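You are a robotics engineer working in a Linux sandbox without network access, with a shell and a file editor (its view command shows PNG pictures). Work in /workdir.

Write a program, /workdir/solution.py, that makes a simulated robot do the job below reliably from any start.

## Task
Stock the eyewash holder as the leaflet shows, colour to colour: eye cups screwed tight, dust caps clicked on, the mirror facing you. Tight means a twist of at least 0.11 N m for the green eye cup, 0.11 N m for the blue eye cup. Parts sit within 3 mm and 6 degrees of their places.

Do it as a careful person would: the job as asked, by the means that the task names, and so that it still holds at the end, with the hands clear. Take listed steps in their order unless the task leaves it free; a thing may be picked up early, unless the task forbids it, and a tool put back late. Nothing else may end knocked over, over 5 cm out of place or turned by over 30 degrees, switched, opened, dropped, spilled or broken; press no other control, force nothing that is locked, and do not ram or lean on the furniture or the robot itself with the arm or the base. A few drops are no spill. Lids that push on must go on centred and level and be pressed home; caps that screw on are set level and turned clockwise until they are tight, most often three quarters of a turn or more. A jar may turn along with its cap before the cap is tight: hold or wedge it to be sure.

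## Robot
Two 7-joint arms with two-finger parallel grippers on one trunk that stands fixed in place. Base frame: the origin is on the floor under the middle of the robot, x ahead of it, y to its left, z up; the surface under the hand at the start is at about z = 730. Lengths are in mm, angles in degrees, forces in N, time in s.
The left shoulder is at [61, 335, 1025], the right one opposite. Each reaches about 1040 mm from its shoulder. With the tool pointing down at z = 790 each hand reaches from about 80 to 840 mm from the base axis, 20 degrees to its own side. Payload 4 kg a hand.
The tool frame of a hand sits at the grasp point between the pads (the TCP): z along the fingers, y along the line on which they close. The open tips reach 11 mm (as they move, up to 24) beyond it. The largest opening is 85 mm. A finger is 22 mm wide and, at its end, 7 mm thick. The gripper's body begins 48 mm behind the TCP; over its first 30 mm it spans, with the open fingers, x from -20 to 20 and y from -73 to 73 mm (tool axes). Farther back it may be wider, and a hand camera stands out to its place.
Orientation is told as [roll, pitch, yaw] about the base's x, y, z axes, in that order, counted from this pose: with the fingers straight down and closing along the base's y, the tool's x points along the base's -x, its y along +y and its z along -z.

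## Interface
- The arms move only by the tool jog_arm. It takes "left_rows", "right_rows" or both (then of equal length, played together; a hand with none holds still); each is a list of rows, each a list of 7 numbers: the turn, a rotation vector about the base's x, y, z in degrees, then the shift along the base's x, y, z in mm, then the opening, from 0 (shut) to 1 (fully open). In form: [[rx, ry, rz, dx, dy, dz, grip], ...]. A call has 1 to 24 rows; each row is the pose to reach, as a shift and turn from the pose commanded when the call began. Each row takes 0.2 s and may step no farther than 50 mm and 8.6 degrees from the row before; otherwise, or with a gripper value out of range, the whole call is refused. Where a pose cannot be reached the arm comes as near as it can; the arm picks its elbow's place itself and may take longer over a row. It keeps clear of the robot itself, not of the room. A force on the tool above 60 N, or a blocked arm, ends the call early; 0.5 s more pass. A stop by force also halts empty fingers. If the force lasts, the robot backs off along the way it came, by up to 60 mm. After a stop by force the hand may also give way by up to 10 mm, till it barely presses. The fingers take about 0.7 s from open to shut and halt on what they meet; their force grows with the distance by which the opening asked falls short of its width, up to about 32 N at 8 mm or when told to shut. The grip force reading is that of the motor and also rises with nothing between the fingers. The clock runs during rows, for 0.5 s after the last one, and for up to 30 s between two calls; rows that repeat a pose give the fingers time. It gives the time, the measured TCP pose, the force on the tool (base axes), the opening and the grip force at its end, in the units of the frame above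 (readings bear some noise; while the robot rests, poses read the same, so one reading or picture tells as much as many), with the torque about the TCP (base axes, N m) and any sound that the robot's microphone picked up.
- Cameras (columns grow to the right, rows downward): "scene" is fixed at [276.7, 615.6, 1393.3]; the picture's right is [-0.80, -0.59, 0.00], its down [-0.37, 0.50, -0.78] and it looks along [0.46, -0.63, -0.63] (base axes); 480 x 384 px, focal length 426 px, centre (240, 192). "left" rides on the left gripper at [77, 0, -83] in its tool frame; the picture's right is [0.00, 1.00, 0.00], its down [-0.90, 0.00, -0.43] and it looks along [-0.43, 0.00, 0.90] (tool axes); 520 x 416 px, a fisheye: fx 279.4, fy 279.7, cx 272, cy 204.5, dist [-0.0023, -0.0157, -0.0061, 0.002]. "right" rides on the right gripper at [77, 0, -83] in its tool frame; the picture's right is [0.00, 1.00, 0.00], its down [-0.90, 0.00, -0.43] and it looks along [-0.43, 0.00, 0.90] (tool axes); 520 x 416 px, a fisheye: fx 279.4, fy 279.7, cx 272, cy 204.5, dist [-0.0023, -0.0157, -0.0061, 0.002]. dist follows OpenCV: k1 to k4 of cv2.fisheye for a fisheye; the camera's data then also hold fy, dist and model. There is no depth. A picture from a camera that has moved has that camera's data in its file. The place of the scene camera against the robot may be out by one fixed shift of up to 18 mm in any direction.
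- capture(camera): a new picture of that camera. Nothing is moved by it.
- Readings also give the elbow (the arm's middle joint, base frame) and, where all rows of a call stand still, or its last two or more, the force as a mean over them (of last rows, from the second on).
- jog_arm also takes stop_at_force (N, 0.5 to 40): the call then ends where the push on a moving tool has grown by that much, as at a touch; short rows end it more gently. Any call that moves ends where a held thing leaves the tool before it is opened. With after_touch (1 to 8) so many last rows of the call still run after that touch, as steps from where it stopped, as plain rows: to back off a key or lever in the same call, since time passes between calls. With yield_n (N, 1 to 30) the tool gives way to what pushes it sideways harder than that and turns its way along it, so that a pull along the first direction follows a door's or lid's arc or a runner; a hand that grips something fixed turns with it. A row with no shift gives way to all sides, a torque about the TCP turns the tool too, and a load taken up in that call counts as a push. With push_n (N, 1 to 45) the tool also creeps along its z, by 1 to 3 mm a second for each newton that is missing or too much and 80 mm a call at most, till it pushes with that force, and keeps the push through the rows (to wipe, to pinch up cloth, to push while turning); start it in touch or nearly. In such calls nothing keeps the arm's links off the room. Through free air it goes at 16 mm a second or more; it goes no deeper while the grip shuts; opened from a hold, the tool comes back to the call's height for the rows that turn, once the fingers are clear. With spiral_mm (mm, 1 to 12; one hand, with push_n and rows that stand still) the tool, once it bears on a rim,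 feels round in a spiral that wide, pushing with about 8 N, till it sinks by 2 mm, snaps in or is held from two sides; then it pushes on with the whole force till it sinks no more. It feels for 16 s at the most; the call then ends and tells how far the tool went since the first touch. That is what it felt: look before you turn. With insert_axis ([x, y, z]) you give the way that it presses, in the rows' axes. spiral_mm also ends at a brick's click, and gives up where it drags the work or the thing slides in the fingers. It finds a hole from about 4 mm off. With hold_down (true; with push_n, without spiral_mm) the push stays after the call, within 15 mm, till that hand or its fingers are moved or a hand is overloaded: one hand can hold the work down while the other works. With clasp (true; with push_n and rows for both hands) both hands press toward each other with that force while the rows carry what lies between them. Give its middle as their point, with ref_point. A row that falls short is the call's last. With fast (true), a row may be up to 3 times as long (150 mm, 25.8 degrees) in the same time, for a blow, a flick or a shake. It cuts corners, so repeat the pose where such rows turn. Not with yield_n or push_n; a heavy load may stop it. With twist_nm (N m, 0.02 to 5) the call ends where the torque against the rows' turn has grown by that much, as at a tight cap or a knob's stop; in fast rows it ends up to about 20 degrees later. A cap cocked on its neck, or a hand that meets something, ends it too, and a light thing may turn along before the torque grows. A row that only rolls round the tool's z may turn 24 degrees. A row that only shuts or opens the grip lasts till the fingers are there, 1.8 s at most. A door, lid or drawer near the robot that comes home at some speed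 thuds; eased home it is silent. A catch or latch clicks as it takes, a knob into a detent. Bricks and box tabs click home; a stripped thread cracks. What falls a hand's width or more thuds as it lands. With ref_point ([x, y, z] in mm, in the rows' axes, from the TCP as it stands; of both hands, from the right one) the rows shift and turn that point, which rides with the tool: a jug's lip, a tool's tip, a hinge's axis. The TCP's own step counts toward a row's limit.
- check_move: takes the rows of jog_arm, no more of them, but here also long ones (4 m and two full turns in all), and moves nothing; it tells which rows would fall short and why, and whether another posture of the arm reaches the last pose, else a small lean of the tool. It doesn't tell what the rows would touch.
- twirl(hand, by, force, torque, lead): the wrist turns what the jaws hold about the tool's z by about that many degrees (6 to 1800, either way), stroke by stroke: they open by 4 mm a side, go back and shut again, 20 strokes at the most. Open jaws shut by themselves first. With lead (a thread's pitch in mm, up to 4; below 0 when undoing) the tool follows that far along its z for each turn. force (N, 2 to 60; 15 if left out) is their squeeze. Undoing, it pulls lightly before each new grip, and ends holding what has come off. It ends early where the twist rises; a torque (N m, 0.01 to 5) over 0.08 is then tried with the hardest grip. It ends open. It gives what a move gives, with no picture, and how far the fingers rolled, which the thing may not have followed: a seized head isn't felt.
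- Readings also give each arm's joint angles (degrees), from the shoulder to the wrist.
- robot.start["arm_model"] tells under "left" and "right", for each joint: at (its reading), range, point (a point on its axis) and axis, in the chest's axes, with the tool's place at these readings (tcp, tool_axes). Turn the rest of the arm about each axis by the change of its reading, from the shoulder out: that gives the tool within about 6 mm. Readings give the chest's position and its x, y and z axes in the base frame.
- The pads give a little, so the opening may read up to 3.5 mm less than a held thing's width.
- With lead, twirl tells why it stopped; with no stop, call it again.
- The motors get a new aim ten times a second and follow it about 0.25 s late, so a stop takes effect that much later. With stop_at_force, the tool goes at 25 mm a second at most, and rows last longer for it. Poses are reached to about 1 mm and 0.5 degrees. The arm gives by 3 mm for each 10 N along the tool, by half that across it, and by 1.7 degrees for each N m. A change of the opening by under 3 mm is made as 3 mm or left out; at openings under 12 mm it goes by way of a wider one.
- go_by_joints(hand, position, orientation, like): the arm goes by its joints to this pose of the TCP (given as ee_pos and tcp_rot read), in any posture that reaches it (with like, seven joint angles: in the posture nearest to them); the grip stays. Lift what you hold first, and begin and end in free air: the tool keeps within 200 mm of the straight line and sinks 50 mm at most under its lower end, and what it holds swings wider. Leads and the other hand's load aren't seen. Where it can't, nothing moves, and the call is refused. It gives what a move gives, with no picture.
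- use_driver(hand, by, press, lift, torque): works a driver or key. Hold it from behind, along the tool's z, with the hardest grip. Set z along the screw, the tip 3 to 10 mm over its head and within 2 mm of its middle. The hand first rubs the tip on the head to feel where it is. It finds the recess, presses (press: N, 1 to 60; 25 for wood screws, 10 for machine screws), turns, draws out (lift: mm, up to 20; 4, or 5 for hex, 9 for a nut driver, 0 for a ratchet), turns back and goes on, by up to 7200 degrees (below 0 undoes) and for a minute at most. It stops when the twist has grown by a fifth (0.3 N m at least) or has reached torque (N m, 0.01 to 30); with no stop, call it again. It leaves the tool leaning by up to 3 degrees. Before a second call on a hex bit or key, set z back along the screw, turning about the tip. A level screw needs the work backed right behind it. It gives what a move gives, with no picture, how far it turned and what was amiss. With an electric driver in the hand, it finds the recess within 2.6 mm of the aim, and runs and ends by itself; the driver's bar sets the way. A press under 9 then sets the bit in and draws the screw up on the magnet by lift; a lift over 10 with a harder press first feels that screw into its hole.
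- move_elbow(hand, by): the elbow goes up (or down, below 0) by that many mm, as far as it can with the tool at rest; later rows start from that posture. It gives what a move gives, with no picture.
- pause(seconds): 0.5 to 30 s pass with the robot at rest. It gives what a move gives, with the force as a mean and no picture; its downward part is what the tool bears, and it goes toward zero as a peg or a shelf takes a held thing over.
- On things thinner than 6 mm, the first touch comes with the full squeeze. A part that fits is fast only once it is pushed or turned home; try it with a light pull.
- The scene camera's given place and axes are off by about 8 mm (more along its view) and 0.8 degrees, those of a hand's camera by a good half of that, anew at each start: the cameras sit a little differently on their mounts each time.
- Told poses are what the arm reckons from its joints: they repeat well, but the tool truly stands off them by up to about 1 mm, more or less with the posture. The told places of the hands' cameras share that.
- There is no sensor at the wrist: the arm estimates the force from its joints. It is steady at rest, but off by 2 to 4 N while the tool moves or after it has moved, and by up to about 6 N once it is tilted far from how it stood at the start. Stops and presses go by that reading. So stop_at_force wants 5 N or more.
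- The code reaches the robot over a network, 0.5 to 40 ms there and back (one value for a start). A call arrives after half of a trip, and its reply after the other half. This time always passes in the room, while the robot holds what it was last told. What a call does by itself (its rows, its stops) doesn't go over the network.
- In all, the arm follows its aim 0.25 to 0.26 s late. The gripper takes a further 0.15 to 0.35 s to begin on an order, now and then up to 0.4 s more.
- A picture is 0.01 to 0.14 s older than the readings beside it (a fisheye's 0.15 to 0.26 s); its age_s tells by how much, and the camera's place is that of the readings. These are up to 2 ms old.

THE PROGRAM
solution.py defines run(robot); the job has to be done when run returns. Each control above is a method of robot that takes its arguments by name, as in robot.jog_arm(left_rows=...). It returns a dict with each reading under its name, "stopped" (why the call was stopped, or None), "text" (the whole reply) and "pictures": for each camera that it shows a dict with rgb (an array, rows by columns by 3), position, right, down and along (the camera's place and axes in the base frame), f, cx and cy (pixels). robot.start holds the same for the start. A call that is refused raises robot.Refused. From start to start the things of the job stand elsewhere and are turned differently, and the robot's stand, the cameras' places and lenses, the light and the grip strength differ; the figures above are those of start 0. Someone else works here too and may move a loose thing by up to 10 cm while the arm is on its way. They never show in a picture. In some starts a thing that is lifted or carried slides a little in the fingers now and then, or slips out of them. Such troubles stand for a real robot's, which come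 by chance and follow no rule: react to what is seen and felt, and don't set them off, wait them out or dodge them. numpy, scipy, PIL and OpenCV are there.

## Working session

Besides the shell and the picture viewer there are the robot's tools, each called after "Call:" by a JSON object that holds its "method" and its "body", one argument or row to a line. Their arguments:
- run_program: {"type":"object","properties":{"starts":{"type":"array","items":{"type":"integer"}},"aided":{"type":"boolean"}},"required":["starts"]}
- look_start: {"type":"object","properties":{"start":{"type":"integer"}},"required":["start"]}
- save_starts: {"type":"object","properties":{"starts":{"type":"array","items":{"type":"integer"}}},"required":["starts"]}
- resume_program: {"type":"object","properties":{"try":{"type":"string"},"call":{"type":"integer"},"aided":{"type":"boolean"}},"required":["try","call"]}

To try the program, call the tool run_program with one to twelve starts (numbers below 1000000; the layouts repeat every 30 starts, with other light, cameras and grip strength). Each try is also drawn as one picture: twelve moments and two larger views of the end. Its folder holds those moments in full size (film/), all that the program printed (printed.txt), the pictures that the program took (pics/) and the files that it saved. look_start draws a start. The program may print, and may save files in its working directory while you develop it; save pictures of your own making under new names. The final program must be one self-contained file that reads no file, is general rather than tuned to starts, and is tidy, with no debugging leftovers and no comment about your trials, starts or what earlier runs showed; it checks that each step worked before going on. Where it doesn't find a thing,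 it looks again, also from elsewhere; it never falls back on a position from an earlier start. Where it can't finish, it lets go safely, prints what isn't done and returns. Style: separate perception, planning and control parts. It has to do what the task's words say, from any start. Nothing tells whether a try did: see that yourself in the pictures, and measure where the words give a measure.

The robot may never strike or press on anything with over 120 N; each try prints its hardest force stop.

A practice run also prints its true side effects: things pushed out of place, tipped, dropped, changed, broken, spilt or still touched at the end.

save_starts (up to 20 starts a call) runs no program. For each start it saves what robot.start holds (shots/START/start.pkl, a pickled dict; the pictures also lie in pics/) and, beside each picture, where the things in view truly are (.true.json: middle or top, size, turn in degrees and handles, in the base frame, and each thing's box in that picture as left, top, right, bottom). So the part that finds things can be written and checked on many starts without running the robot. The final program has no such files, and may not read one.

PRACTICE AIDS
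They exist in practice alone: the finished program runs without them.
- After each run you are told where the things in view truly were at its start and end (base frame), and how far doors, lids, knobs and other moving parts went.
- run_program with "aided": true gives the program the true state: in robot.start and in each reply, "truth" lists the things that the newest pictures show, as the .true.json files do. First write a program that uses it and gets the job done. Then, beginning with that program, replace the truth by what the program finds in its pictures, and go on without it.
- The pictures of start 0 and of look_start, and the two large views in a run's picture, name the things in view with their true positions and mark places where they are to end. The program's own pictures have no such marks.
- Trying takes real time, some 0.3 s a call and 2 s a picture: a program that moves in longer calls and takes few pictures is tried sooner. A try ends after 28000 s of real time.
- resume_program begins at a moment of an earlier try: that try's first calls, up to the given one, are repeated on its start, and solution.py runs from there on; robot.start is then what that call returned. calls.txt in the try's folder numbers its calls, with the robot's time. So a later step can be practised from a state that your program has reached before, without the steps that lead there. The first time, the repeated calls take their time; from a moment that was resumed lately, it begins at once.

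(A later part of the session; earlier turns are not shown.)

```bash
cd /workdir; cat src/c_perception.py
```

```text
# ======================================================================================
# Perception
# ======================================================================================

HUES = {"green": 210, "blue": 137, "pink": 21, "yellow": 282}
SATURATIONS = {
    "green": (0.28, 0.42, 9), "blue": (0.3, 0.42, 9), "pink": (0.2, 0.34, 9), "yellow": (0.35, 0.55, 9),
    "pale green": (0.15, 0.25, 0.42), "pale blue": (0.18, 0.24, 0.38), "pale pink": (0.04, 0.12, 9),
    "pale yellow": (0.08, 0.2, 9)}
WHITE_OVER_TABLE = vec(1.13, 1, 0.91)


@dataclass
class Camera:
    """What is learnt about a hand's camera: how far it is off its told place, and how it shows grey."""
    mount: np.ndarray = field(default_factory=lambda: np.zeros(6))
    grey: np.ndarray = None


class View:
    """A picture of a hand's camera."""

    def __init__(self, picture, tool, opening, camera):
        self.lens, self.camera, self.tones = picture, camera, {}
        self.rgb = cv2.GaussianBlur(np.asarray(picture["rgb"], np.float32), (0, 0), 0.6)
        u, _, v = np.linalg.svd(np.column_stack([picture["right"], picture["down"], picture["along"]]))
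        self.told = Frame(vec(*picture["position"]), u @ v)
        self.tool = tool
        self.hand = Thing(gripper(int(round(np.clip(opening, 0, 85)))), tool)
        self.set_mount(camera.mount)

    def set_mount(self, mount):
        self.frame = self.told @ Frame(mount[:3], turned_by(mount[3:]))
        self.eye = self.frame.origin

    def project(self, points):
        local, lens = self.frame.into(points), self.lens
        off_axis = np.hypot(local[..., 0], local[..., 1]) + 1e-9
        angle = np.minimum(np.arctan2(off_axis, local[..., 2]), 1.4)
        scale = angle * np.polyval([*lens["dist"][::-1], 1], angle * angle) / off_axis
        return np.stack([lens["f"] * scale * local[..., 0] + lens["cx"],
                         lens["fy"] * scale * local[..., 1] + lens["cy"]], -1)

    def covers(self, pixels):
        """Which pixels lie in the picture and within the lens's bright circle."""
        rows, columns = self.rgb.shape[:2]
        inside = np.all((pixels > 4) & (pixels < [columns - 5, rows - 5]), -1)
        return inside & (np.linalg.norm(pixels - [self.lens["cx"], self.lens["cy"]], axis=-1) < 268)

    def sees(self, points, things=()):
        """Which points are in the picture, with neither the hand nor one of the things before them."""
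        sight = points - self.eye
        distance = np.linalg.norm(sight, axis=1)
        rays = sight / distance[:, None]
        seen = self.covers(self.project(points))
        for thing in (self.hand, *things):
            seen[seen] = thing.depth(self.eye, rays[seen]) > distance[seen] - 1.0
        return seen

    @cached_property
    def slopes(self):
        return [cv2.Sobel(cv2.GaussianBlur(self.rgb, (0, 0), 0.8), -1, *way, scale=0.25) for way in ((1, 0), (0, 1))]

    @cached_property
    def shades(self):
        """Hue, saturation and brightness (1 for the table) of each pixel."""
        balanced = cv2.GaussianBlur(self.rgb, (0, 0), 0.7) / self.camera.grey.astype(np.float32) + 0.08
        red, blue = np.log(balanced[..., 0] / balanced[..., 1]), np.log(balanced[..., 2] / balanced[..., 1])
        return np.degrees(np.arctan2(blue, red)), np.hypot(red, blue), balanced.mean(2) / 1.08

    def tone(self, colour):
        """How well each pixel has a colour, from 0 to 1."""
        if colour not in self.tones:
            hue, saturation, brightness = self.shades
            if colour == "bright":
                tone = ramp(saturation, 0.2, 0.08) * np.log(brightness + 0.3)
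            elif colour == "white":
                tone = ramp(saturation, 0.13, 0.07) * ramp(brightness, 0.5, 0.75)
            else:
                faint, clear, most = SATURATIONS[colour]
                tone = (ramp(np.abs(wrap(hue - HUES[colour.split()[-1]])), 38, 20)
                        * ramp(saturation, faint, clear) * ramp(saturation, most + 0.12, most))
                if colour.startswith("pale"):
                    tone *= ramp(brightness, 0.6, 0.85)
            self.tones[colour] = tone.astype(np.float32)
        return self.tones[colour]


def grey_from_table(views):
    """How a camera shows a grey as bright as the table, whose colour is the commonest one on it."""
    spots = level_grid((440, 900), (-500, 500), 25.0, TABLE).reshape(-1, 3)
    colours = np.vstack([sample(view.rgb, view.project(spots[view.sees(spots)])) for view in views])
    chroma = np.log(colours + 3)
    chroma -= chroma.mean(1, keepdims=True)
    alike = np.linalg.norm(chroma[::4, None] - chroma, axis=2) < 0.04
    return np.median(colours[alike[alike.sum(1).argmax()]], 0) * WHITE_OVER_TABLE


def level_grid(x_range, y_range, step, height):
    x, y = np.meshgrid(np.arange(*x_range, step), np.arange(*y_range, step), indexing="ij")
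    return np.stack([x, y, np.full_like(x, height)], -1)


def sample(image, pixels):
    """Values of an image between its pixels."""
    flat = np.asarray(pixels, np.float32).reshape(-1, 2)
    padded = np.resize(flat, (-(-len(flat) // 1024), 1024, 2))
    values = cv2.remap(image, padded, None, cv2.INTER_LINEAR)
    return values.reshape(-1, *image.shape[2:])[:len(flat)].reshape(*np.shape(pixels)[:-1], *image.shape[2:])


def outline(view, thing, others=()):
    """Points where the thing should show an edge and the edges' directions, both in the thing's frame,
    and the share of its edges that nothing else hides."""
    kind, eye = thing.kind, thing.frame.into(view.eye)
    pixel = np.linalg.norm(eye - kind.middle) / view.lens["f"]
    starts, ends = (np.vstack(e) for e in zip(*(s.edges(eye) for s in kind.solids if s.traced)))
    spans = np.linalg.norm(np.cross(ends - starts, unit(starts - eye)), axis=1)
    marks = np.arange(0.5, spans.sum(), max(1.6 * pixel, spans.sum() / 900))
    edge = np.searchsorted(np.cumsum(spans), marks)
    points = ends[edge] + (starts - ends)[edge] * ((np.cumsum(spans)[edge] - marks) / spans[edge])[:, None]
    along = unit(ends - starts)[edge]
    across = unit(np.cross(along, points - eye)) * 0.35
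    distance = np.linalg.norm(points - eye, axis=1)
    (depth_a, solid_a, normal_a), (depth_b, solid_b, normal_b) = (
        kind.cast(eye, unit(points + side * across - eye)) for side in (-1, 1))
    depth_a, depth_b = np.minimum(depth_a, 1e4), np.minimum(depth_b, 1e4)
    colours = np.array([str(s.colour) for s in kind.solids])
    unhidden = np.maximum(depth_a, depth_b) > distance - 1.0
    shows = (colours[solid_a] != colours[solid_b]) | (np.maximum(depth_a, depth_b) > distance + 5)
    if kind.creased:
        shows |= np.abs(normal_a[:, 2] - normal_b[:, 2]) > 0.6
    keep = unhidden & shows & (np.minimum(depth_a, depth_b) < 1e4)
    if kind.stand:
        keep &= thing.frame.out(points)[:, 2] > TABLE + TRAY_FLOOR + kind.stand
    whole = max(1, keep.sum())
    for side in (-1, 1):
        keep[keep] = view.sees(thing.frame.out(points[keep] + side * across[keep] * 6 * pixel), others)
    return points[keep], along[keep], keep.sum() / whole


def edge_normals(view, points, along):
    pixels = view.project(points)
    tangent = unit(view.project(points + 0.1 * along) - pixels)
    return pixels, np.stack([tangent[..., 1], -tangent[..., 0]], -1)


def edge_contrast(view, frame, points, along, shifts):
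    """For each shift of an outline: how much contrast the picture has across it."""
    normals = edge_normals(view, frame.out(points), along @ frame.axes.T)[1]
    pixels = view.project(frame.out(points) + shifts[:, None])
    across = sum(sample(slope, pixels) * normals[:, [k]] for k, slope in enumerate(view.slopes))
    return np.sqrt(np.minimum(np.linalg.norm(across, axis=-1), 25)).mean(-1)


def find_edges(view, pixels, normals, reach):
    """Look for an edge to either side of each pixel: its offset along the normal and its contrast."""
    step = 0.25
    offsets = np.arange(-reach - 1, reach + 1.01, step)
    aside = np.stack([normals[:, 1], -normals[:, 0]], -1)[:, None]
    line = pixels[:, None] + offsets[None, :, None] * normals[:, None]
    profile = sum(sample(view.rgb, line + k * aside) for k in (-0.7, 0, 0.7)) / 3
    slope = np.linalg.norm(profile[:, 6:] - profile[:, :-6], axis=2)
    before, at, after = slope[:, :-2], slope[:, 1:-1], slope[:, 2:]
    offsets = offsets[4:-4]
    peaks = np.where((at >= before) & (at > after), np.sqrt(at) * np.exp(-0.7 * (offsets / reach) ** 2), 0)
    each, best = np.arange(len(pixels)), peaks.argmax(1)
    before, at, after = before[each, best], at[each, best], after[each, best]
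    fine = np.clip((before - after) / (2 * (before - 2 * at + after) - 1e-9), -1, 1)
    return offsets[best] + step * fine, np.where(peaks[each, best] > 0, at, 0)


class Matches:
    """The edges of a picture that belong to a thing's outline."""

    def __init__(self, view, frame, points, along, reach):
        self.view, self.points = view, points
        pixels, self.normals = edge_normals(view, frame.out(points), along @ frame.axes.T)
        self.offset, self.contrast = find_edges(view, pixels, self.normals, reach)
        self.pixels = pixels + self.normals * self.offset[:, None]
        self.weight = np.clip((self.contrast - 4) / 14, 0, 1) ** 0.5

    def errors(self, frame):
        return ((self.view.project(frame.out(self.points)) - self.pixels) * self.normals).sum(1) * self.weight


def displaced(frame, amounts, freedoms, pivot):
    """The frame after a motion: `freedoms` has one row (shift, turn about the pivot) for each amount."""
    motion = amounts @ freedoms
    turn = turned_by(motion[3:])
    return Frame(pivot + turn @ (frame.origin - pivot) + motion[:3], turn @ frame.axes)


def solve(errors, count, softness):
    """Robust least squares for some amounts that are expected to be of the order of 1."""
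    def all_errors(amounts):
        misfit = errors(amounts) / softness
        return np.r_[np.sign(misfit) * np.sqrt(np.log1p(misfit ** 2)) * softness, 0.5 * amounts]
    return least_squares(all_errors, np.zeros(count), max_nfev=8, diff_step=None).x


def on_table(kind):
    """The ways in which a standing thing may be off: two shifts and, unless it is round, a turn."""
    return np.diag([10.0, 10, 0, 0, 0, 15])[[0, 1, 5] if kind.period else [0, 1]]


def fit(view, thing, freedoms, others=(), pivot=None):
    """Move a thing until its outline lies on the picture's edges."""
    frame, pivot = thing.frame, thing.middle if pivot is None else pivot
    points, along, in_sight = outline(view, thing, others)
    if len(points) < 12:
        return Thing(thing.kind, frame, 0.0, 0.0)
    for reach in (3.0, 2.0, 1.5):
        matches = Matches(view, frame, points, along, reach)
        total = solve(lambda a: matches.errors(displaced(thing.frame, a, freedoms, pivot)), len(freedoms), reach / 4)
        frame = displaced(thing.frame, total, freedoms, pivot)
    matches = Matches(view, frame, points, along, 1.5)
    return Thing(thing.kind, frame, float(np.mean(matches.weight * np.exp(-matches.offset ** 2))), in_sight)


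def calibrate(views):
    """Find how far a camera is off its told place from where it sees the open gripper; give the misfit too.

    In the mean of several pictures the gripper stays sharp while the background fades.
    """
    picture = dict(views[0].lens, rgb=np.mean([view.lens["rgb"] for view in views], 0))
    view = View(picture, views[0].tool, FULL_OPENING, Camera())
    ends = np.vstack([GRIPPER_EDGES, GRIPPER_EDGES * [1, -1, 1]])
    points = np.linspace(ends[:, 0], ends[:, 1], 10).reshape(-1, 3)
    along = np.tile(unit(ends[:, 1] - ends[:, 0]), (10, 1))
    shifts = np.mgrid[-9:9.1:0.9, -9:9.1:0.9, -15:15.1:1.5].reshape(3, -1).T
    contrast = edge_contrast(view, view.tool, points[::3], along[::3], -shifts @ view.told.axes.T)
    view.set_mount(np.r_[shifts[contrast.argmax()], 0, 0, 0])
    scale = vec(4, 4, 4, 0.4, 0.4, 0.4)

    def errors(amounts):
        view.set_mount(amounts * scale)
        return matches.errors(view.tool)

    for reach, softness in ((3.0, 3.0), (2.0, 0.5), (1.5, 0.4)):
        matches = Matches(view, view.tool, points, along, reach)
        found = solve(errors, 6, softness)
        misfit = float(np.median(np.abs(errors(found))))
    return found * scale, misfit


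def surface(view, thing, others=()):
    """Points of the thing that the camera should see, by their colours, in the thing's frame."""
    points, normals, owner = thing.kind.skin(max(3.0, round(thing.kind.radius / 14)))
    squareness = (unit(thing.frame.into(view.eye) - points) * normals).sum(1)
    shown = squareness > 0.35
    shown[shown] = view.sees(thing.frame.out(points[shown]), (thing, *others))
    colours = np.array([solid.colour for solid in thing.kind.solids])[owner]
    groups = {colour: points[shown & (colours == colour)] for colour in set(colours[shown])}
    return {colour: group[::1 + len(group) // 60] for colour, group in groups.items() if len(group) >= 6}


def colour_agreement(view, groups, place):
    """How well the picture has the expected colours; `place` puts points of the thing into the room."""
    shares = [sample(view.tone(colour), view.project(place(points))).mean(-1) for colour, points in groups.items()]
    return (np.min(shares, 0) + np.mean(shares, 0)) / 2 if shares else 0.0


@lru_cache(maxsize=None)
def key_patterns(kind, step):
    """The turns to try for a kind, and for each one pattern a key patch: plus inside, minus around it."""
    gap = kind.key[0][2] / 25
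    rim = gap + max(7.0, 2.5 * gap)
    half = max(math.hypot(length / 2, width / 2 + abs(y)) for _, _, length, width, y in kind.key) + rim + step
    x, y = np.mgrid[-math.ceil(half / step):math.ceil(half / step) + 1,
                    -math.ceil(half / step):math.ceil(half / step) + 1] * step

    def pattern(yaw, length, width, offset):
        u, v = np.tensordot(about_z(yaw)[:2, :2].T, [x, y], 1)
        beyond = np.hypot(u, v) - length / 2
        if kind.period:
            beyond = np.maximum(np.abs(u) - length / 2, np.abs(v - offset) - width / 2)
        inside, to_gap, to_rim = (ramp(beyond, edge + step / 2, edge - step / 2) for edge in (0, gap, rim))
        return (inside / inside.sum() - (to_rim - to_gap) / (to_rim - to_gap).sum()).astype(np.float32)

    yaws = np.arange(-180, kind.period - 180, 7.5) if kind.period else [-90]
    return yaws, [[pattern(yaw, *patch[2:]) for patch in kind.key] for yaw in yaws]


def sightings(view, kind, area, floor, count, others):
    """The places in an area where the key patches of a kind stand out the most."""
    step = max(2.5, kind.radius / 36)
    yaws, patterns = key_patterns(kind, step)
    border = len(patterns[0][0]) // 2
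    wider = [(low - border * step, high + border * step) for low, high in area]
    grids = [level_grid(*wider, step, floor + height) for _, height, *_ in kind.key]
    pixels = [view.project(grid) for grid in grids]
    maps = [sample(view.tone(colour), at) * view.covers(at) for (colour, *_), at in zip(kind.key, pixels)]
    responses = [sum(cv2.matchTemplate(m, p, cv2.TM_CCORR) for m, p in zip(maps, turned)) / len(maps)
                 for turned in patterns]
    best, turn = np.max(responses, 0), np.argmax(responses, 0)
    places = grids[0][border:-border, border:-border]
    apart = 2 * round(kind.key[0][2] / step / 3) + 1
    peaks = np.argwhere((best >= cv2.dilate(best, np.ones((apart, apart)))) & (best > 0.04))
    peaks = peaks[np.argsort(-best[tuple(peaks.T)])][:12 * count]
    peaks = peaks[view.sees(places[tuple(peaks.T)], others)][:count]
    return [Thing(kind, Frame.upright(*places[i, j, :2], floor, yaws[turn[i, j]])) for i, j in peaks]


def nudge(view, thing, others, frames, shifts):
    """Try a thing in some frames, each with many shifts, and keep what suits colours and edges best."""
    groups, (points, along, _) = surface(view, thing, others), outline(view, thing, others)
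    if len(points) < 12:
        return thing
    points, along = points[::1 + len(points) // 120], along[::1 + len(points) // 120]
    options = []
    for frame in frames:
        agreement = colour_agreement(view, groups, lambda p, f=frame: f.out(p) + shifts[:, None])
        merit = edge_contrast(view, frame, points, along, shifts) * (0.3 + agreement)
        options.append((merit.max(), frame.shifted(shifts[merit.argmax()])))
    return Thing(thing.kind, max(options, key=lambda option: option[0])[1])


def spread(span, first, second):
    """A square of shifts along two directions."""
    steps = np.linspace(-span, span, 13)
    return np.array([a * first + b * second for a in steps for b in steps])


def measure(view, thing, others=(), span=9.0):
    """Find exactly where a thing stands that is known roughly, and score how well it shows there."""
    if span:
        turns = (-3, 0, 3) if thing.kind.period else (0,)
        frames = [Frame(thing.frame.origin, about_z(turn) @ thing.frame.axes) for turn in turns]
        thing = nudge(view, thing, others, frames, spread(span, *np.eye(3)[:2]))
    return rated(view, fit(view, thing, on_table(thing.kind), others), others)


def rated(view, thing, others=()):
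    """Take the colours into a fitted thing's score.  It counts against it if some are out of sight."""
    groups = surface(view, thing, others)
    agreement = colour_agreement(view, groups, thing.frame.out)
    if len(groups) < len({solid.colour for solid in thing.kind.solids}):
        agreement *= 0.7
    return replace(thing, score=float(thing.score * agreement))


def detect(view, kind, area, floor_at, others=(), count=4):
    """Things of a kind that seem to stand in an area, the likeliest first."""
    found = []
    for thing in sightings(view, kind, area, floor_at(None), count, others):
        rise = floor_at(thing.frame.origin) - thing.frame.origin[2]
        sight = thing.frame.origin + UP * kind.key[0][1] - view.eye
        found.append(measure(view, Thing(kind, thing.frame.shifted(sight * rise / sight[2])), others))
    return sorted(found, key=lambda thing: -thing.merit)


def cross_check(views, thing, others):
    """Score a thing by all the views that should show it."""
    seen = [measure(view, thing, others, span=0) for view in views if np.linalg.norm(thing.middle - view.eye) < 520]
    weights = np.array([float(ramp(s.in_sight, 0.3, 0.8)) for s in seen])
    scores = np.array([s.score * (s.apart(thing) < 6) for s in seen])
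    return Thing(thing.kind, thing.frame, math.sqrt(thing.merit * (weights @ scores) / (weights.sum() + 0.5)))


def has_its_band(views, thing, others):
    """Bottles differ only in their bands: whether no other bottle suits the pictures better."""
    if thing.kind not in BOTTLES.values():
        return True
    return thing.kind is max(BOTTLES.values(), key=lambda k: cross_check(views, replace(thing, kind=k), others).score)


def overlap(a, b):
    """Whether two things would stand in each other."""
    return b.kind.distance(b.frame.into(a.frame.out(a.kind.skin(12.0)[0])), 0.0) < -3 or (
        a.kind is b.kind and a.apart(b) < a.kind.key[0][2] * 0.7)


def search(views, kind, area, floor_at, others, count):
    """Up to `count` things of a kind in an area, by the evidence of several views."""
    candidates = []
    for view in views:
        nearby = [(max(low, middle - 400), min(high, middle + 400)) for (low, high), middle in zip(area, view.eye)]
        if all(high - low > 30 for low, high in nearby):
            candidates += detect(view, kind, nearby, floor_at, others, count + 2)
    distinct = []
    for thing in sorted(candidates, key=lambda thing: -thing.merit):
        if thing.merit > 0.12 and not any(overlap(thing, other) for other in (*others, *distinct)):
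            distinct.append(thing)
    checked = [cross_check(views, thing, others) for thing in distinct[:count + 3]]
    return sorted(checked, key=lambda thing: -thing.score)[:count]


def measure_in_hand(view, thing, others):
    """Find how a thing sits between the fingers, where it can slide and swing in the plane of the pads."""
    x, y, z = view.tool.axes.T
    freedoms = np.array([[*2 * x, 0, 0, 0], [*2 * z, 0, 0, 0], [0, 0, 0, *3 * y]])
    pads = view.tool.origin + 10 * z
    best = rated(view, fit(view, thing, freedoms, others, pads), others)
    for swing, span in ((12, 9.0), (4, 3.0)):
        frames = [displaced(thing.frame, vec(0, 0, turn / 3), freedoms, pads) for turn in np.linspace(-swing, swing, 9)]
        thing = nudge(view, thing, others, frames, spread(span, x, z))
    slipped = rated(view, fit(view, thing, freedoms, others, pads), others)
    return slipped if slipped.score > 1.15 * best.score else best


WORKING_AREA = ((400, 960), (-560, 560))
SEEN = 0.25


class Scene:
    """What is known to be on the table."""

    def __init__(self):
        self.holder, self.trays, self.loose, self.stocked = None, [], [], {}

    def things(self, *left_out):
        everything = [self.holder, *self.stocked.values(), *self.loose, *self.trays]
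        return [thing for thing in everything if thing is not None and thing not in left_out]

    def tray_under(self, point):
        return next((tray for tray in self.trays if np.all(np.abs(tray.frame.into(point)[:2]) < TRAY.high[:2])), None)

    def floor_at(self, point):
        return TABLE + TRAY_FLOOR * (point is None or self.tray_under(point) is not None)

    def put_holder(self, frame):
        """Note a new place of the holder; what is in it goes along."""
        if self.holder is None:
            self.holder = Thing(HOLDER, frame)
        change = frame @ self.holder.frame.inverse()
        for thing in (self.holder, *self.stocked.values()):
            moved = change @ thing.frame
            thing.frame = Frame.upright(*moved.origin, moved.yaw)

    def find_holder(self, views, area=WORKING_AREA):
        found = [thing for view in views for thing in detect(view, HOLDER, area, lambda _: TABLE, count=2)]
        best = max(found, key=lambda thing: thing.merit, default=None)
        if best is None or best.merit < SEEN:
            return False
        self.put_holder(best.frame)
        return True

    def find_trays(self, views):
        found = search(views, TRAY, ((400, 790), WORKING_AREA[1]), lambda _: TABLE, [self.holder], 2)
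        self.trays = [tray for tray in found if tray.score > SEEN]
        return len(self.trays) == 2

    def find_parts(self, views, wanted):
        """Look for so many loose parts of each kind, on the trays first; tell whether all were found."""
        self.loose = [part for part in self.loose
                      if cross_check(views, replace(part, score=0.5), self.things(part, *self.trays)).score > SEEN]
        front = min(tray.frame.origin[0] for tray in self.trays) - TRAY.high[1] - 40
        table = ((front, WORKING_AREA[0][1]), WORKING_AREA[1])
        for kind in sorted(wanted, key=lambda kind: -kind.height):
            missing = wanted[kind] - sum(part.kind is kind for part in self.loose)
            others, found = self.things(*self.trays), []
            if missing > 0 and kind not in BOTTLES.values():
                for tray in self.trays:
                    area = [(middle - 135, middle + 135) for middle in tray.frame.origin[:2]]
                    found += [part for part in search(views, kind, area, self.floor_at, others, missing)
                              if part.score > 0.18 and self.tray_under(part.frame.origin)]
            if len(found) < missing:
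                found += [part for part in search(views, kind, table, self.floor_at, others + found, missing + 1)
                          if part.score > SEEN and has_its_band(views, part, others)]
            self.loose += [self._squared(part) for part in sorted(found, key=lambda part: -part.score)[:missing]]
        return not wanted - Counter(part.kind for part in self.loose)

    def _squared(self, part):
        """The part with its front toward the robot; round parts are taken to be turned like their tray."""
        tray = self.tray_under(part.frame.origin)
        yaw = tray.frame.yaw if tray and not part.kind.period else part.frame.yaw
        return Thing(part.kind, Frame.upright(*part.frame.origin, wrap(yaw + 90, 180) - 90), part.score)

    def follow(self, view, thing, hiding=()):
        """Measure a thing anew, and look around for it if it has gone; tell whether it was seen."""
        others = [*self.things(thing, *self.trays), *hiding]
        seen = measure(view, thing, others)
        if seen.merit < SEEN + 0.1 and thing not in self.stocked.values():
            area = [(middle - 130, middle + 130) for middle in thing.frame.origin[:2]]
            floor_at = self.floor_at if thing is not self.holder else lambda _: TABLE
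            around = [found for found in detect(view, thing.kind, area, floor_at, others, 6)
                      if found.merit > max(SEEN + 0.1, 1.5 * seen.merit)
                      and not any(overlap(found, other) for other in others if other not in self.stocked.values())]
            if around:
                seen = around[0] if thing is self.holder else self._squared(around[0])
        if seen.merit < SEEN:
            return False
        if thing is self.holder:
            self.put_holder(seen.frame)
        else:
            thing.frame = seen.frame
        return True

    def follow_around(self, view, part):
        """Measure a loose part anew, with whatever is near it and well in sight."""
        for thing in (self.holder, *self.loose):
            near = thing is not part and thing.apart(part) < 80 + thing.kind.radius
            if near and outline(view, thing, self.things(thing, *self.trays))[2] > 0.7:
                self.follow(view, thing)
        return self.follow(view, part)
```

```bash
cd /workdir; cat src/d_planning.py src/e_control.py
```

```text
# ======================================================================================
# Planning
# ======================================================================================

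@dataclass(frozen=True)
class Handling:
    """How a kind of thing is held and put in.

    The fingers close on `width`, reach down to `tips` above its foot, and have its middle line `inset`
    behind their ends.  `bearings` are the hand's headings against the thing's length (None: any).
    `lift` frees it from where it stands, and `depth` is how far it goes into its seat.
    """
    width: float
    tips: float
    inset: float
    opening: int
    release: int
    pitches: tuple
    bearings: tuple = None
    lift: float = 20.0
    depth: float = 0.0

    def pose(self, foot, heading, pitch):
        """The pose in which the hand holds a thing whose foot is at a point."""
        lean = math.radians(abs(pitch))
        height = self.tips + self.inset * math.cos(lean) + FINGER_WIDTH / 2 * math.sin(lean)
        return Pose(foot + UP * height, heading, pitch).backed(fingertip(self.width) - self.inset)


ALONG = (0, 180)
HANDLING = {
    HOLDER: Handling(8, 81, 15, 34, 34, (0, 15, -15, 25, -25), ALONG, lift=8),
    MIRROR: Handling(6, 106, 6, 26, 18, (0, 12, -12, 24, -24), ALONG, lift=32, depth=RAIL_RIM - HOLDER_FLOOR),
    PACK: Handling(48, 36, 14, 64, 58, (35, 42, 28, 50, 20), (90,), depth=POCKET_RIM - HOLDER_FLOOR),
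    **{kind: Handling(52, 61, 19, 74, 66, (30, 40, 20, 50), depth=WELL_RIM - HOLDER_FLOOR)
       for kind in BOTTLES.values()},
    **{kind: Handling(35.6, 17, 0, 54, 48, (0,)) for kind in CUPS.values()},
    **{kind: Handling(42, 3, 0, 56, 54, (0,), depth=7) for kind in CAPS.values()},
    **{kind: Handling(18, 45, 12, 30, 26, (25, 18, 32, 10, 40), (90, 75, 105, 60, 120, 45, 135),
                      depth=SOCKET_RIM - HOLDER_FLOOR) for kind in PODS.values()}}

NECK_TOP, CAP_OVER_CUP = 122.0, 32.5
THREAD_TURN, THREAD_PITCH, THREAD_LENGTH = 720.0, 3.0, 6.0
LOOKING_HEIGHT = TABLE + 160


@dataclass(frozen=True, eq=False)
class Slot:
    """Where a part belongs: its seat in the holder's frame, and the slot that it sits on, if any."""
    name: str
    kind: Kind
    seat: Frame
    base: "Slot" = None


def leaflet():
    """The slots in the order in which the leaflet fills them."""
    def slot(kind, x, y, z=HOLDER_FLOOR, base=None, number=""):
        return Slot(f"{kind.name} {number}".strip(), kind, Frame.upright(x, y, z), base)
    cup_foot = HOLDER_FLOOR + NECK_TOP - THREAD_LENGTH
    bottles = [slot(BOTTLES[colour], *at) for colour, at in WELLS.items()]
    cups = [slot(CUPS[colour], *at, cup_foot, base) for (colour, at), base in zip(WELLS.items(), bottles)]
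    caps = [slot(CAPS[colour], *at, cup_foot + CAP_OVER_CUP, base) for (colour, at), base in zip(WELLS.items(), cups)]
    pods = [slot(PODS[colour], *at, number=i + 1) for colour, row in SOCKETS.items() for i, at in enumerate(row)]
    packs = [slot(PACK, *at, number=i + 1) for i, at in enumerate(POCKETS)]
    return [*bottles, *cups, *caps, slot(MIRROR, *RAILS), *pods, *packs]


def home(hand):
    return Pose(vec(520, 330 * SIDE[hand], 1050), 0, 15)


def survey_poses(hand):
    """Poses from which a hand's camera sees its half of the table."""
    side = SIDE[hand]
    return [Pose(vec(580, 50 * side, 1040), 0, 20), Pose(vec(690, 270 * side, 1020), 0, 32), home(hand)]


def further_poses(hand):
    side = SIDE[hand]
    return [Pose(vec(470, 200 * side, 1000), 0, 10), Pose(vec(740, 100 * side, 1000), 0, 40),
            Pose(vec(720, 430 * side, 1000), 0, 35), Pose(vec(600, 380 * side, 980), 0, 15)]


def camera_at(eye, heading, pitch):
    """The pose that puts the hand's camera at a point."""
    pose = Pose(np.zeros(3), heading, pitch)
    return pose.at(eye - pose.axes @ CAMERA_IN_TOOL)


def within_range(hand, heading):
    """The same heading, counted so that the wrist can turn there."""
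    middle = -30 * SIDE[hand]
    return middle + wrap(heading - middle)


def strain(hand, pose):
    """0 for an easy pose, up to 1 at a joint's limit, and infinite beyond."""
    joints = arm_joints(hand, pose)
    if joints is None or abs(pose.heading + 30 * SIDE[hand]) > 150:
        return math.inf
    margin = min(joints[3] - 8, 2 * (142 - joints[3]), 114 - joints[5], joints[5] - 8, 170 - abs(joints[4]),
                 170 - abs(joints[6]))
    return math.inf if margin < 0 else max(0.0, 1 - margin / 20)


def drawn_in(hand, pose):
    """The pose, moved toward or away from the shoulder as far as it takes to be reached with ease."""
    outward = unit((pose.position - shoulder(hand)) * [1, 1, 0])
    options = [pose.shifted(outward * shift) for shift in (0, -15, 15, -30, 30, -50, 50, -80, 80, -120)]
    return next((option for option in options if strain(hand, option) < 0.7), pose)


@dataclass(frozen=True, eq=False)
class Load:
    """A thing in the hand, with its place in the tool frame."""
    kind: Kind
    grip: Frame

    @staticmethod
    def taken(part, tool, bearing):
        """An upright part as it sits between the fingers once they have closed on it."""
        up = UP @ tool.axes
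        axes = Pose(tool.origin, bearing, math.degrees(math.atan2(up[0], -up[2]))).axes.T
        return Load(part.kind, Frame(tool.into(part.frame.origin) * [1, 0, 1], axes))

    def thing(self, tool):
        return Thing(self.kind, tool @ self.grip)

    def pose_for(self, foot, heading):
        """The pose of the hand that stands the thing upright with its foot at a point."""
        up = self.grip.axes[:, 2]
        pose = Pose(foot, heading, math.degrees(math.atan2(up[0], -up[2])))
        return pose.shifted(-pose.axes @ self.grip.origin)


@lru_cache(maxsize=None)
def hand_points(opening):
    near, far = gripper(opening).skin(4.0)[0], gripper(opening).skin(10.0)[0]
    return np.vstack([near[near[:, 2] > -60], far[far[:, 2] <= -60]])


def clearance(pose, opening, things, load=None, limit=15.0):
    """The gap between the hand with its load and the things, up to a limit."""
    points = hand_points(int(round(opening)))
    if load:
        points = np.vstack([points, load.grip.out(load.kind.skin(5.0)[0])])
    points = pose.frame.out(points)
    limit = min(limit, points[:, 2].min() - TABLE + 6)
    for thing in things:
        low = points[points[:, 2] < thing.top + limit]
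        if len(low):
            limit = thing.kind.distance(thing.frame.into(low), limit)
    return limit


def passable(hand, poses, opening, things, load, margin):
    """Whether the straight lines between some poses stay within reach and keep a margin."""
    for start, end in zip(poses, poses[1:]):
        distance, angle = start.gap(end)
        shares = np.linspace(0, 1, 2 + int(distance / 14 + angle / 8))[1:]
        steps = [start.toward(end, share) for share in shares]
        if any(strain(hand, step) > 1 for step in steps[:-1]) or any(
                clearance(step, opening, things, load, margin) < margin for step in steps):
            return False
    return True


def route(hand, start, end, opening, things, load=None):
    """Poses that lead from start to end over the things, no higher than it takes."""
    room = [clearance(pose, opening, things, load) - 2 for pose in (start, end)]
    if passable(hand, [start, end], opening, things, load, 15):
        return [end]
    lowest = min(start.position[2], end.position[2])
    for margin, height in itertools.product((18, 8), np.arange(lowest, 1060, 15)):
        up, down = (pose.raised(max(0, height - pose.position[2])) for pose in (start, end))
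        up, down = drawn_in(hand, up), drawn_in(hand, down)
        middle = drawn_in(hand, up.toward(down, 0.5))
        across = [up, down] if np.allclose(middle.position, up.toward(down, 0.5).position) else [up, middle, down]
        if (max(strain(hand, up), strain(hand, down)) <= 1
                and min(clearance(pose, opening, things, load, margin) for pose in across) >= margin
                and passable(hand, across, opening, things, load, margin)
                and passable(hand, [start, up], opening, things, load, min(8, room[0]))
                and passable(hand, [down, end], opening, things, load, min(8, room[1]))):
            poses = [start, *across, end]
            return [b for a, b in zip(poses, poses[1:]) if sum(a.gap(b)) > 0.5 or b is end]
    raise Trouble(f"the {hand} hand finds no clear way")


def grasp_cost(hand, pose, opening, things, rise):
    """How tight and how strained it is to come down to a pose from `rise` above it."""
    effort = max(strain(hand, pose), strain(hand, pose.raised(rise)))
    if effort > 1:
        return math.inf
    gap = 12.0
    for height in (0, 20, 45):
        gap = clearance(pose.raised(height), opening, things, limit=gap)
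    return math.inf if gap < 0.5 else 4 * effort + 24 / gap


@dataclass(frozen=True)
class Transfer:
    """The way to move a part: by which hand, at what pitch, and the bearings for taking and for putting."""
    hand: str
    pitch: float
    take: float
    put: float
    cost: float

    def grasp(self, part):
        heading = within_range(self.hand, part.frame.yaw + self.take)
        return HANDLING[part.kind].pose(part.frame.origin, heading, self.pitch)


def plan_transfer(hand, part, seat, things):
    """The easiest way for a hand to bring a part to a seat, or None."""
    handling = HANDLING[part.kind]

    def cost(frame, bearing, pitch, opening, rise):
        pose = handling.pose(frame.origin, within_range(hand, frame.yaw + bearing), pitch)
        return grasp_cost(hand, pose, opening, things, rise) + abs(pose.heading + 20 * SIDE[hand]) / 200

    best = None
    for rank, pitch in enumerate(handling.pitches):
        bearings = handling.bearings or range(0, 360, 15)
        put = {b: cost(seat, b, pitch, handling.release, handling.depth + 25) for b in bearings}
        take = {b: cost(part.frame, b, pitch, handling.opening, 16) for b in bearings}
        pairs = zip(bearings, bearings) if handling.bearings else [(min(take, key=take.get), min(put, key=put.get))]
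        for a, b in pairs:
            total = take[a] + put[b] + 0.4 * rank
            if total < (best.cost if best else math.inf):
                best = Transfer(hand, pitch, a, b, total)
    return best


def choose_part(parts, seat, things):
    """The part to take for a seat, and how.  The hand on its own side is preferred."""
    options = []
    for part in parts:
        others = [thing for thing in things if thing is not part]
        for hand in sorted(SIDE, key=lambda name: -SIDE[name] * part.frame.origin[1]):
            transfer = plan_transfer(hand, part, seat, others)
            if transfer:
                options.append((transfer.cost + np.linalg.norm(part.frame.origin - seat.origin) / 40, part, transfer))
                break
    if not options:
        raise Trouble("no hand can bring it to its place")
    return min(options, key=lambda option: option[0])[1:]


def steadying_pose(hand, bottle):
    """The pose in which a hand holds a bottle from the front, under the hand that turns its cup."""
    return Pose(bottle.frame.origin + UP * 72, -25 * SIDE[hand], 58, -180 * SIDE[hand])


def viewing_pose(hand, holder):
    """A pose from which a hand's camera looks into the holder from the front."""
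    return drawn_in(hand, Pose(holder.frame.out(vec(0, -70, 225)), 0, 35))


def free_spot(hand, load, start, trays, things):
    """A pose near the present one that stands the load on a bare part of the table."""
    front = min(tray.frame.origin[0] for tray in trays) - TRAY.high[1] + 40
    spots = level_grid((front, 850), (-450, 451), 15.0, TABLE).reshape(-1, 3)
    gaps = np.min([(np.abs(thing.frame.into(spots) - thing.kind.middle) - thing.kind.high + thing.kind.middle)
                   [:, :2].max(1) for thing in things], 0)
    costs = np.linalg.norm(spots - start.position, axis=1) / 8 - np.minimum(gaps, 75)
    for i in np.argsort(costs):
        pose = load.pose_for(spots[i], within_range(hand, start.heading))
        if gaps[i] > load.kind.high[0] + 10 and grasp_cost(hand, pose, HANDLING[load.kind].opening, things, 50) < 7:
            return pose
    raise Trouble("there is no room to put it down")


def footprint_gaps(places, obstacles):
    """For each place of the holder (x, y, yaw): its gap to some points on the table."""
    turn = np.radians(places[:, 2:])
    x, y = obstacles[:, 0] - places[:, :1], obstacles[:, 1] - places[:, 1:2]
    beyond = np.abs([x * np.cos(turn) + y * np.sin(turn), y * np.cos(turn) - x * np.sin(turn)])
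    return (beyond - HOLDER.high[:2, None, None]).max(0).min(1)


def plan_holder_move(holder, trays, loose):
    """How to bring the holder between the trays, facing the robot: a hand and its poses.

    Gives None if it stands well already.
    """
    handling, here = HANDLING[HOLDER], vec(*holder.frame.origin[:2], holder.frame.yaw)
    obstacles = np.vstack([thing.frame.out(thing.kind.skin(14.0)[0]) for thing in (*trays, *loose)])
    obstacles = np.unique(np.round(obstacles[:, :2] / 5), axis=0) * 5
    front = min(tray.frame.origin[0] for tray in trays) - TRAY.high[1]
    wanted = vec(max(580, front + 40), np.mean([tray.frame.origin[1] for tray in trays]) / 2, -90)
    goals = wanted + level_grid((-20, 41), (-100, 101), 10.0, 0.0).reshape(-1, 3)
    merits = np.minimum(footprint_gaps(goals, obstacles), 28) - np.linalg.norm(goals - wanted, axis=1) / 5
    goal = goals[merits.argmax()]
    if np.linalg.norm((here - goal)[:2]) < 25 and abs(wrap(here[2] + 90)) < 6:
        return None

    def gap(path):
        places = np.vstack([np.linspace(a, b, 2 + int(np.abs(b - a).max() / 8)) for a, b in zip(path, path[1:])])
        gaps = footprint_gaps(places, obstacles)
        return 30.0 if gaps.min() > 30 else gaps.min() + 0.1 * np.minimum(gaps, 30).mean() - 3

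    def carry(path):
        """The least strained way of holding the plate all along a path."""
        for pitch, hand, bearing in itertools.product(handling.pitches, SIDE, handling.bearings):
            turned = within_range(hand, here[2] + bearing) - here[2]
            way = [handling.pose(Frame.upright(x, y, TABLE, yaw).out(vec(0, np.mean(PLATE), 0)), yaw + turned, pitch)
                   for x, y, yaw in path]
            if all(strain(hand, pose.raised(40)) <= 1 for pose in way):
                effort = max(strain(hand, a.toward(b, share).raised(rise)) for a, b in zip(way, way[1:])
                             for share in np.linspace(0, 1, 7) for rise in (0, 40))
                yield 8 * effort + abs(pitch) / 8, hand, way

    short_way, paths = wrap(-90 - here[2]), []
    pivots = level_grid((goal[0] - 20, here[0] + 41), (goal[1] - 80, goal[1] + 81), 20.0, 0.0).reshape(-1, 3)
    for turn in (short_way, short_way - math.copysign(360, short_way)):
        end = vec(*goal[:2], here[2] + turn)
        paths += [[here, end]] + [[here, vec(x, y, here[2]), vec(x, y, end[2]), end]
                                  for x, y, _ in (here, goal, *pivots)]
    gaps = [gap(path) for path in paths]
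    costs = [np.linalg.norm(np.diff(path, axis=0), axis=1).sum() / 60 - room for path, room in zip(paths, gaps)]
    best = (math.inf, None, None)
    for i in np.argsort(costs):
        if gaps[i] > 2 and costs[i] < best[0] - 3:
            for effort, hand, way in sorted(carry(paths[i]), key=lambda option: option[0]):
                if costs[i] + effort < best[0] and passable(hand, way, handling.opening, loose, None, 8):
                    best = (costs[i] + effort, hand, way)
    if best[1] is None:
        raise Trouble("there is no room to turn the holder")
    return best[1:]


# ======================================================================================
# Control
# ======================================================================================

ROWS_PER_CALL = 24


class Link:
    """The robot together with its newest readings and what it has heard."""

    def __init__(self, robot):
        self.robot = robot
        self.readings = robot.start
        self.sounds = []

    def call(self, tool, **arguments):
        try:
            self.readings = getattr(self.robot, tool)(**arguments)
        except self.robot.Refused as refusal:
            raise Trouble(f"{tool} was refused: {refusal}") from refusal
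        if self.readings.get("heard"):
            self.sounds.append(str(self.readings["heard"]))
        return self.readings


class Hand:
    """One arm with its gripper and camera."""

    def __init__(self, link, name):
        self.link, self.name, self.side = link, name, SIDE[name]
        self.opening = min(FULL_OPENING, self.width)
        self.pose = Pose(self.frame.origin, spin=-180.0 * self.side)
        self.aim = self.frame
        self.camera = Camera()
        self.load = None

    def reading(self, key):
        return self.link.readings[f"{self.name}_{key}"]

    @property
    def width(self):
        return float(self.reading("grip_width"))

    @property
    def frame(self):
        turn = Rotation.from_euler("xyz", self.reading("tcp_rot"), degrees=True).as_matrix()
        return Frame(vec(*self.reading("ee_pos")), turn @ FINGERS_DOWN)

    def look(self):
        self.link.call("pause", seconds=0.5)
        picture = self.link.robot.capture(camera=self.name)["pictures"][self.name]
        return View(picture, self.frame, self.width, self.camera)

    def grip(self, opening):
        self.opening = opening
        self._jog([self.aim])
        return self.width

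    def move(self, *poses, step=45.0, opening=None):
        """Go through the poses in straight lines, slowing down at each."""
        if opening is not None:
            self.opening = opening
        stops = (self.pose,) + poses
        rows = [pose for a, b in zip(stops, stops[1:]) for pose in _eased(a, b, step)]
        for first in range(0, len(rows), ROWS_PER_CALL - 4):
            batch = rows[first:first + ROWS_PER_CALL - 4]
            stopped = self._jog([pose.frame for pose in batch])
            self.pose = batch[-1]
            if stopped:
                self._take_stock()
                raise Trouble(f"the {self.name} arm was stopped: {stopped}")
        self._arrive(poses[-1])

    def feel(self, pose, force=6.0):
        """Go slowly to a pose; tell whether something was touched on the way."""
        count = int(np.clip(math.ceil(self.pose.gap(pose)[0] / 5), 1, ROWS_PER_CALL))
        rows = [self.pose.toward(pose, (i + 1) / count).frame for i in range(count)]
        touched = bool(self._jog(rows, stop_at_force=force))
        self.pose = pose
        if touched:
            self._take_stock()
        return touched

    def bring(self, point, target):
        """Correct the hand sideways until a point of its tool frame is over a target."""
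        for _ in range(4):
            miss = (target - self.frame.out(point)) * [1, 1, 0]
            if np.linalg.norm(miss) < 0.3:
                return
            self.pose = self.pose.shifted(miss)
            self._jog([self.pose.frame] * 2)

    def press(self, force, enough):
        """Push down step by step until `enough` says so or the force is reached; then let up."""
        start = self.pose
        for _ in range(30):
            if enough() or self.reading("force")[2] > force:
                break
            self.pose = self.pose.raised(-3)
            if self._jog([self.pose.frame] * 2):
                self._take_stock()
                break
        self.move(start.raised(3), step=10)

    def screw(self, angle, torque):
        """Turn what is held along its thread; tell how far the fingers rolled and whether it got tight."""
        reply = self.link.call("twirl", hand=self.name, by=angle, force=20, torque=torque,
                               lead=math.copysign(THREAD_PITCH, angle))
        self._take_stock()
        self.opening = self.width
        return abs(reply["fingers rolled"]), "torque" in (reply["stopped"] or "")

    def tug(self):
        """Pull lightly at what is between the fingers; tell whether it holds fast."""
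        self.grip(0)
        start = self.pose
        fast = self.feel(start.raised(12))
        self.feel(start)
        return fast

    def take_posture(self, pose):
        """Go to a pose by the joints, into the posture with the elbow up and out."""
        angles = Rotation.from_matrix(pose.axes @ FINGERS_DOWN).as_euler("xyz", degrees=True)
        self.link.call("go_by_joints", hand=self.name, position=pose.position.tolist(),
                       orientation=angles.tolist(), like=arm_joints(self.name, pose).tolist())
        self.pose, self.aim = pose, self.frame

    def _jog(self, frames, **options):
        grip = float(np.clip(self.opening / FULL_OPENING, 0, 1))
        rows = [[*turn_vector(f.axes @ self.aim.axes.T).tolist(), *(f.origin - self.aim.origin).tolist(), grip]
                for f in frames]
        reply = self.link.call("jog_arm", **{f"{self.name}_rows": rows}, **options)
        self.aim = frames[-1]
        if reply["stopped"] and "left the tool" in reply["stopped"]:
            self.load = None
            self._take_stock()
            raise Trouble("it slipped out of the fingers")
        return reply["stopped"]

    def _take_stock(self):
        """Go on from where the hand really is."""
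        self.aim = self.frame
        twist = (self.aim.axes @ self.pose.axes.T)
        heading = self.pose.heading + math.degrees(math.atan2(twist[1, 0], twist[0, 0]))
        self.pose = replace(self.pose, position=self.aim.origin, heading=within_range(self.name, heading))

    def _is_at(self, pose, distance, angle):
        here = self.frame
        return (np.linalg.norm(here.origin - pose.position) < distance
                and np.linalg.norm(turn_vector(here.axes @ pose.axes.T)) < angle)

    def _arrive(self, pose):
        """Take out a small error that is left at the end of a move; a large one is trouble."""
        if not self._is_at(pose, 1.6, 0.5) and self._is_at(pose, 12, 4):
            self.aim = self.frame
            self._jog([pose.frame] * 2)
        if not self._is_at(pose, 4, 2):
            self._take_stock()
            raise Trouble(f"the {self.name} arm fell short")


def _eased(start, end, step):
    """Poses one row apart from start to end, with a half step at either end."""
    distance, angle = start.gap(end)
    count = math.ceil(max(distance / step, angle / (8.0 * min(1.0, step / 30)), 1e-6))
    shares = [(i + 0.5) / count for i in range(count)] + [1.0]
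    return [start.toward(end, share) for share in shares]
```

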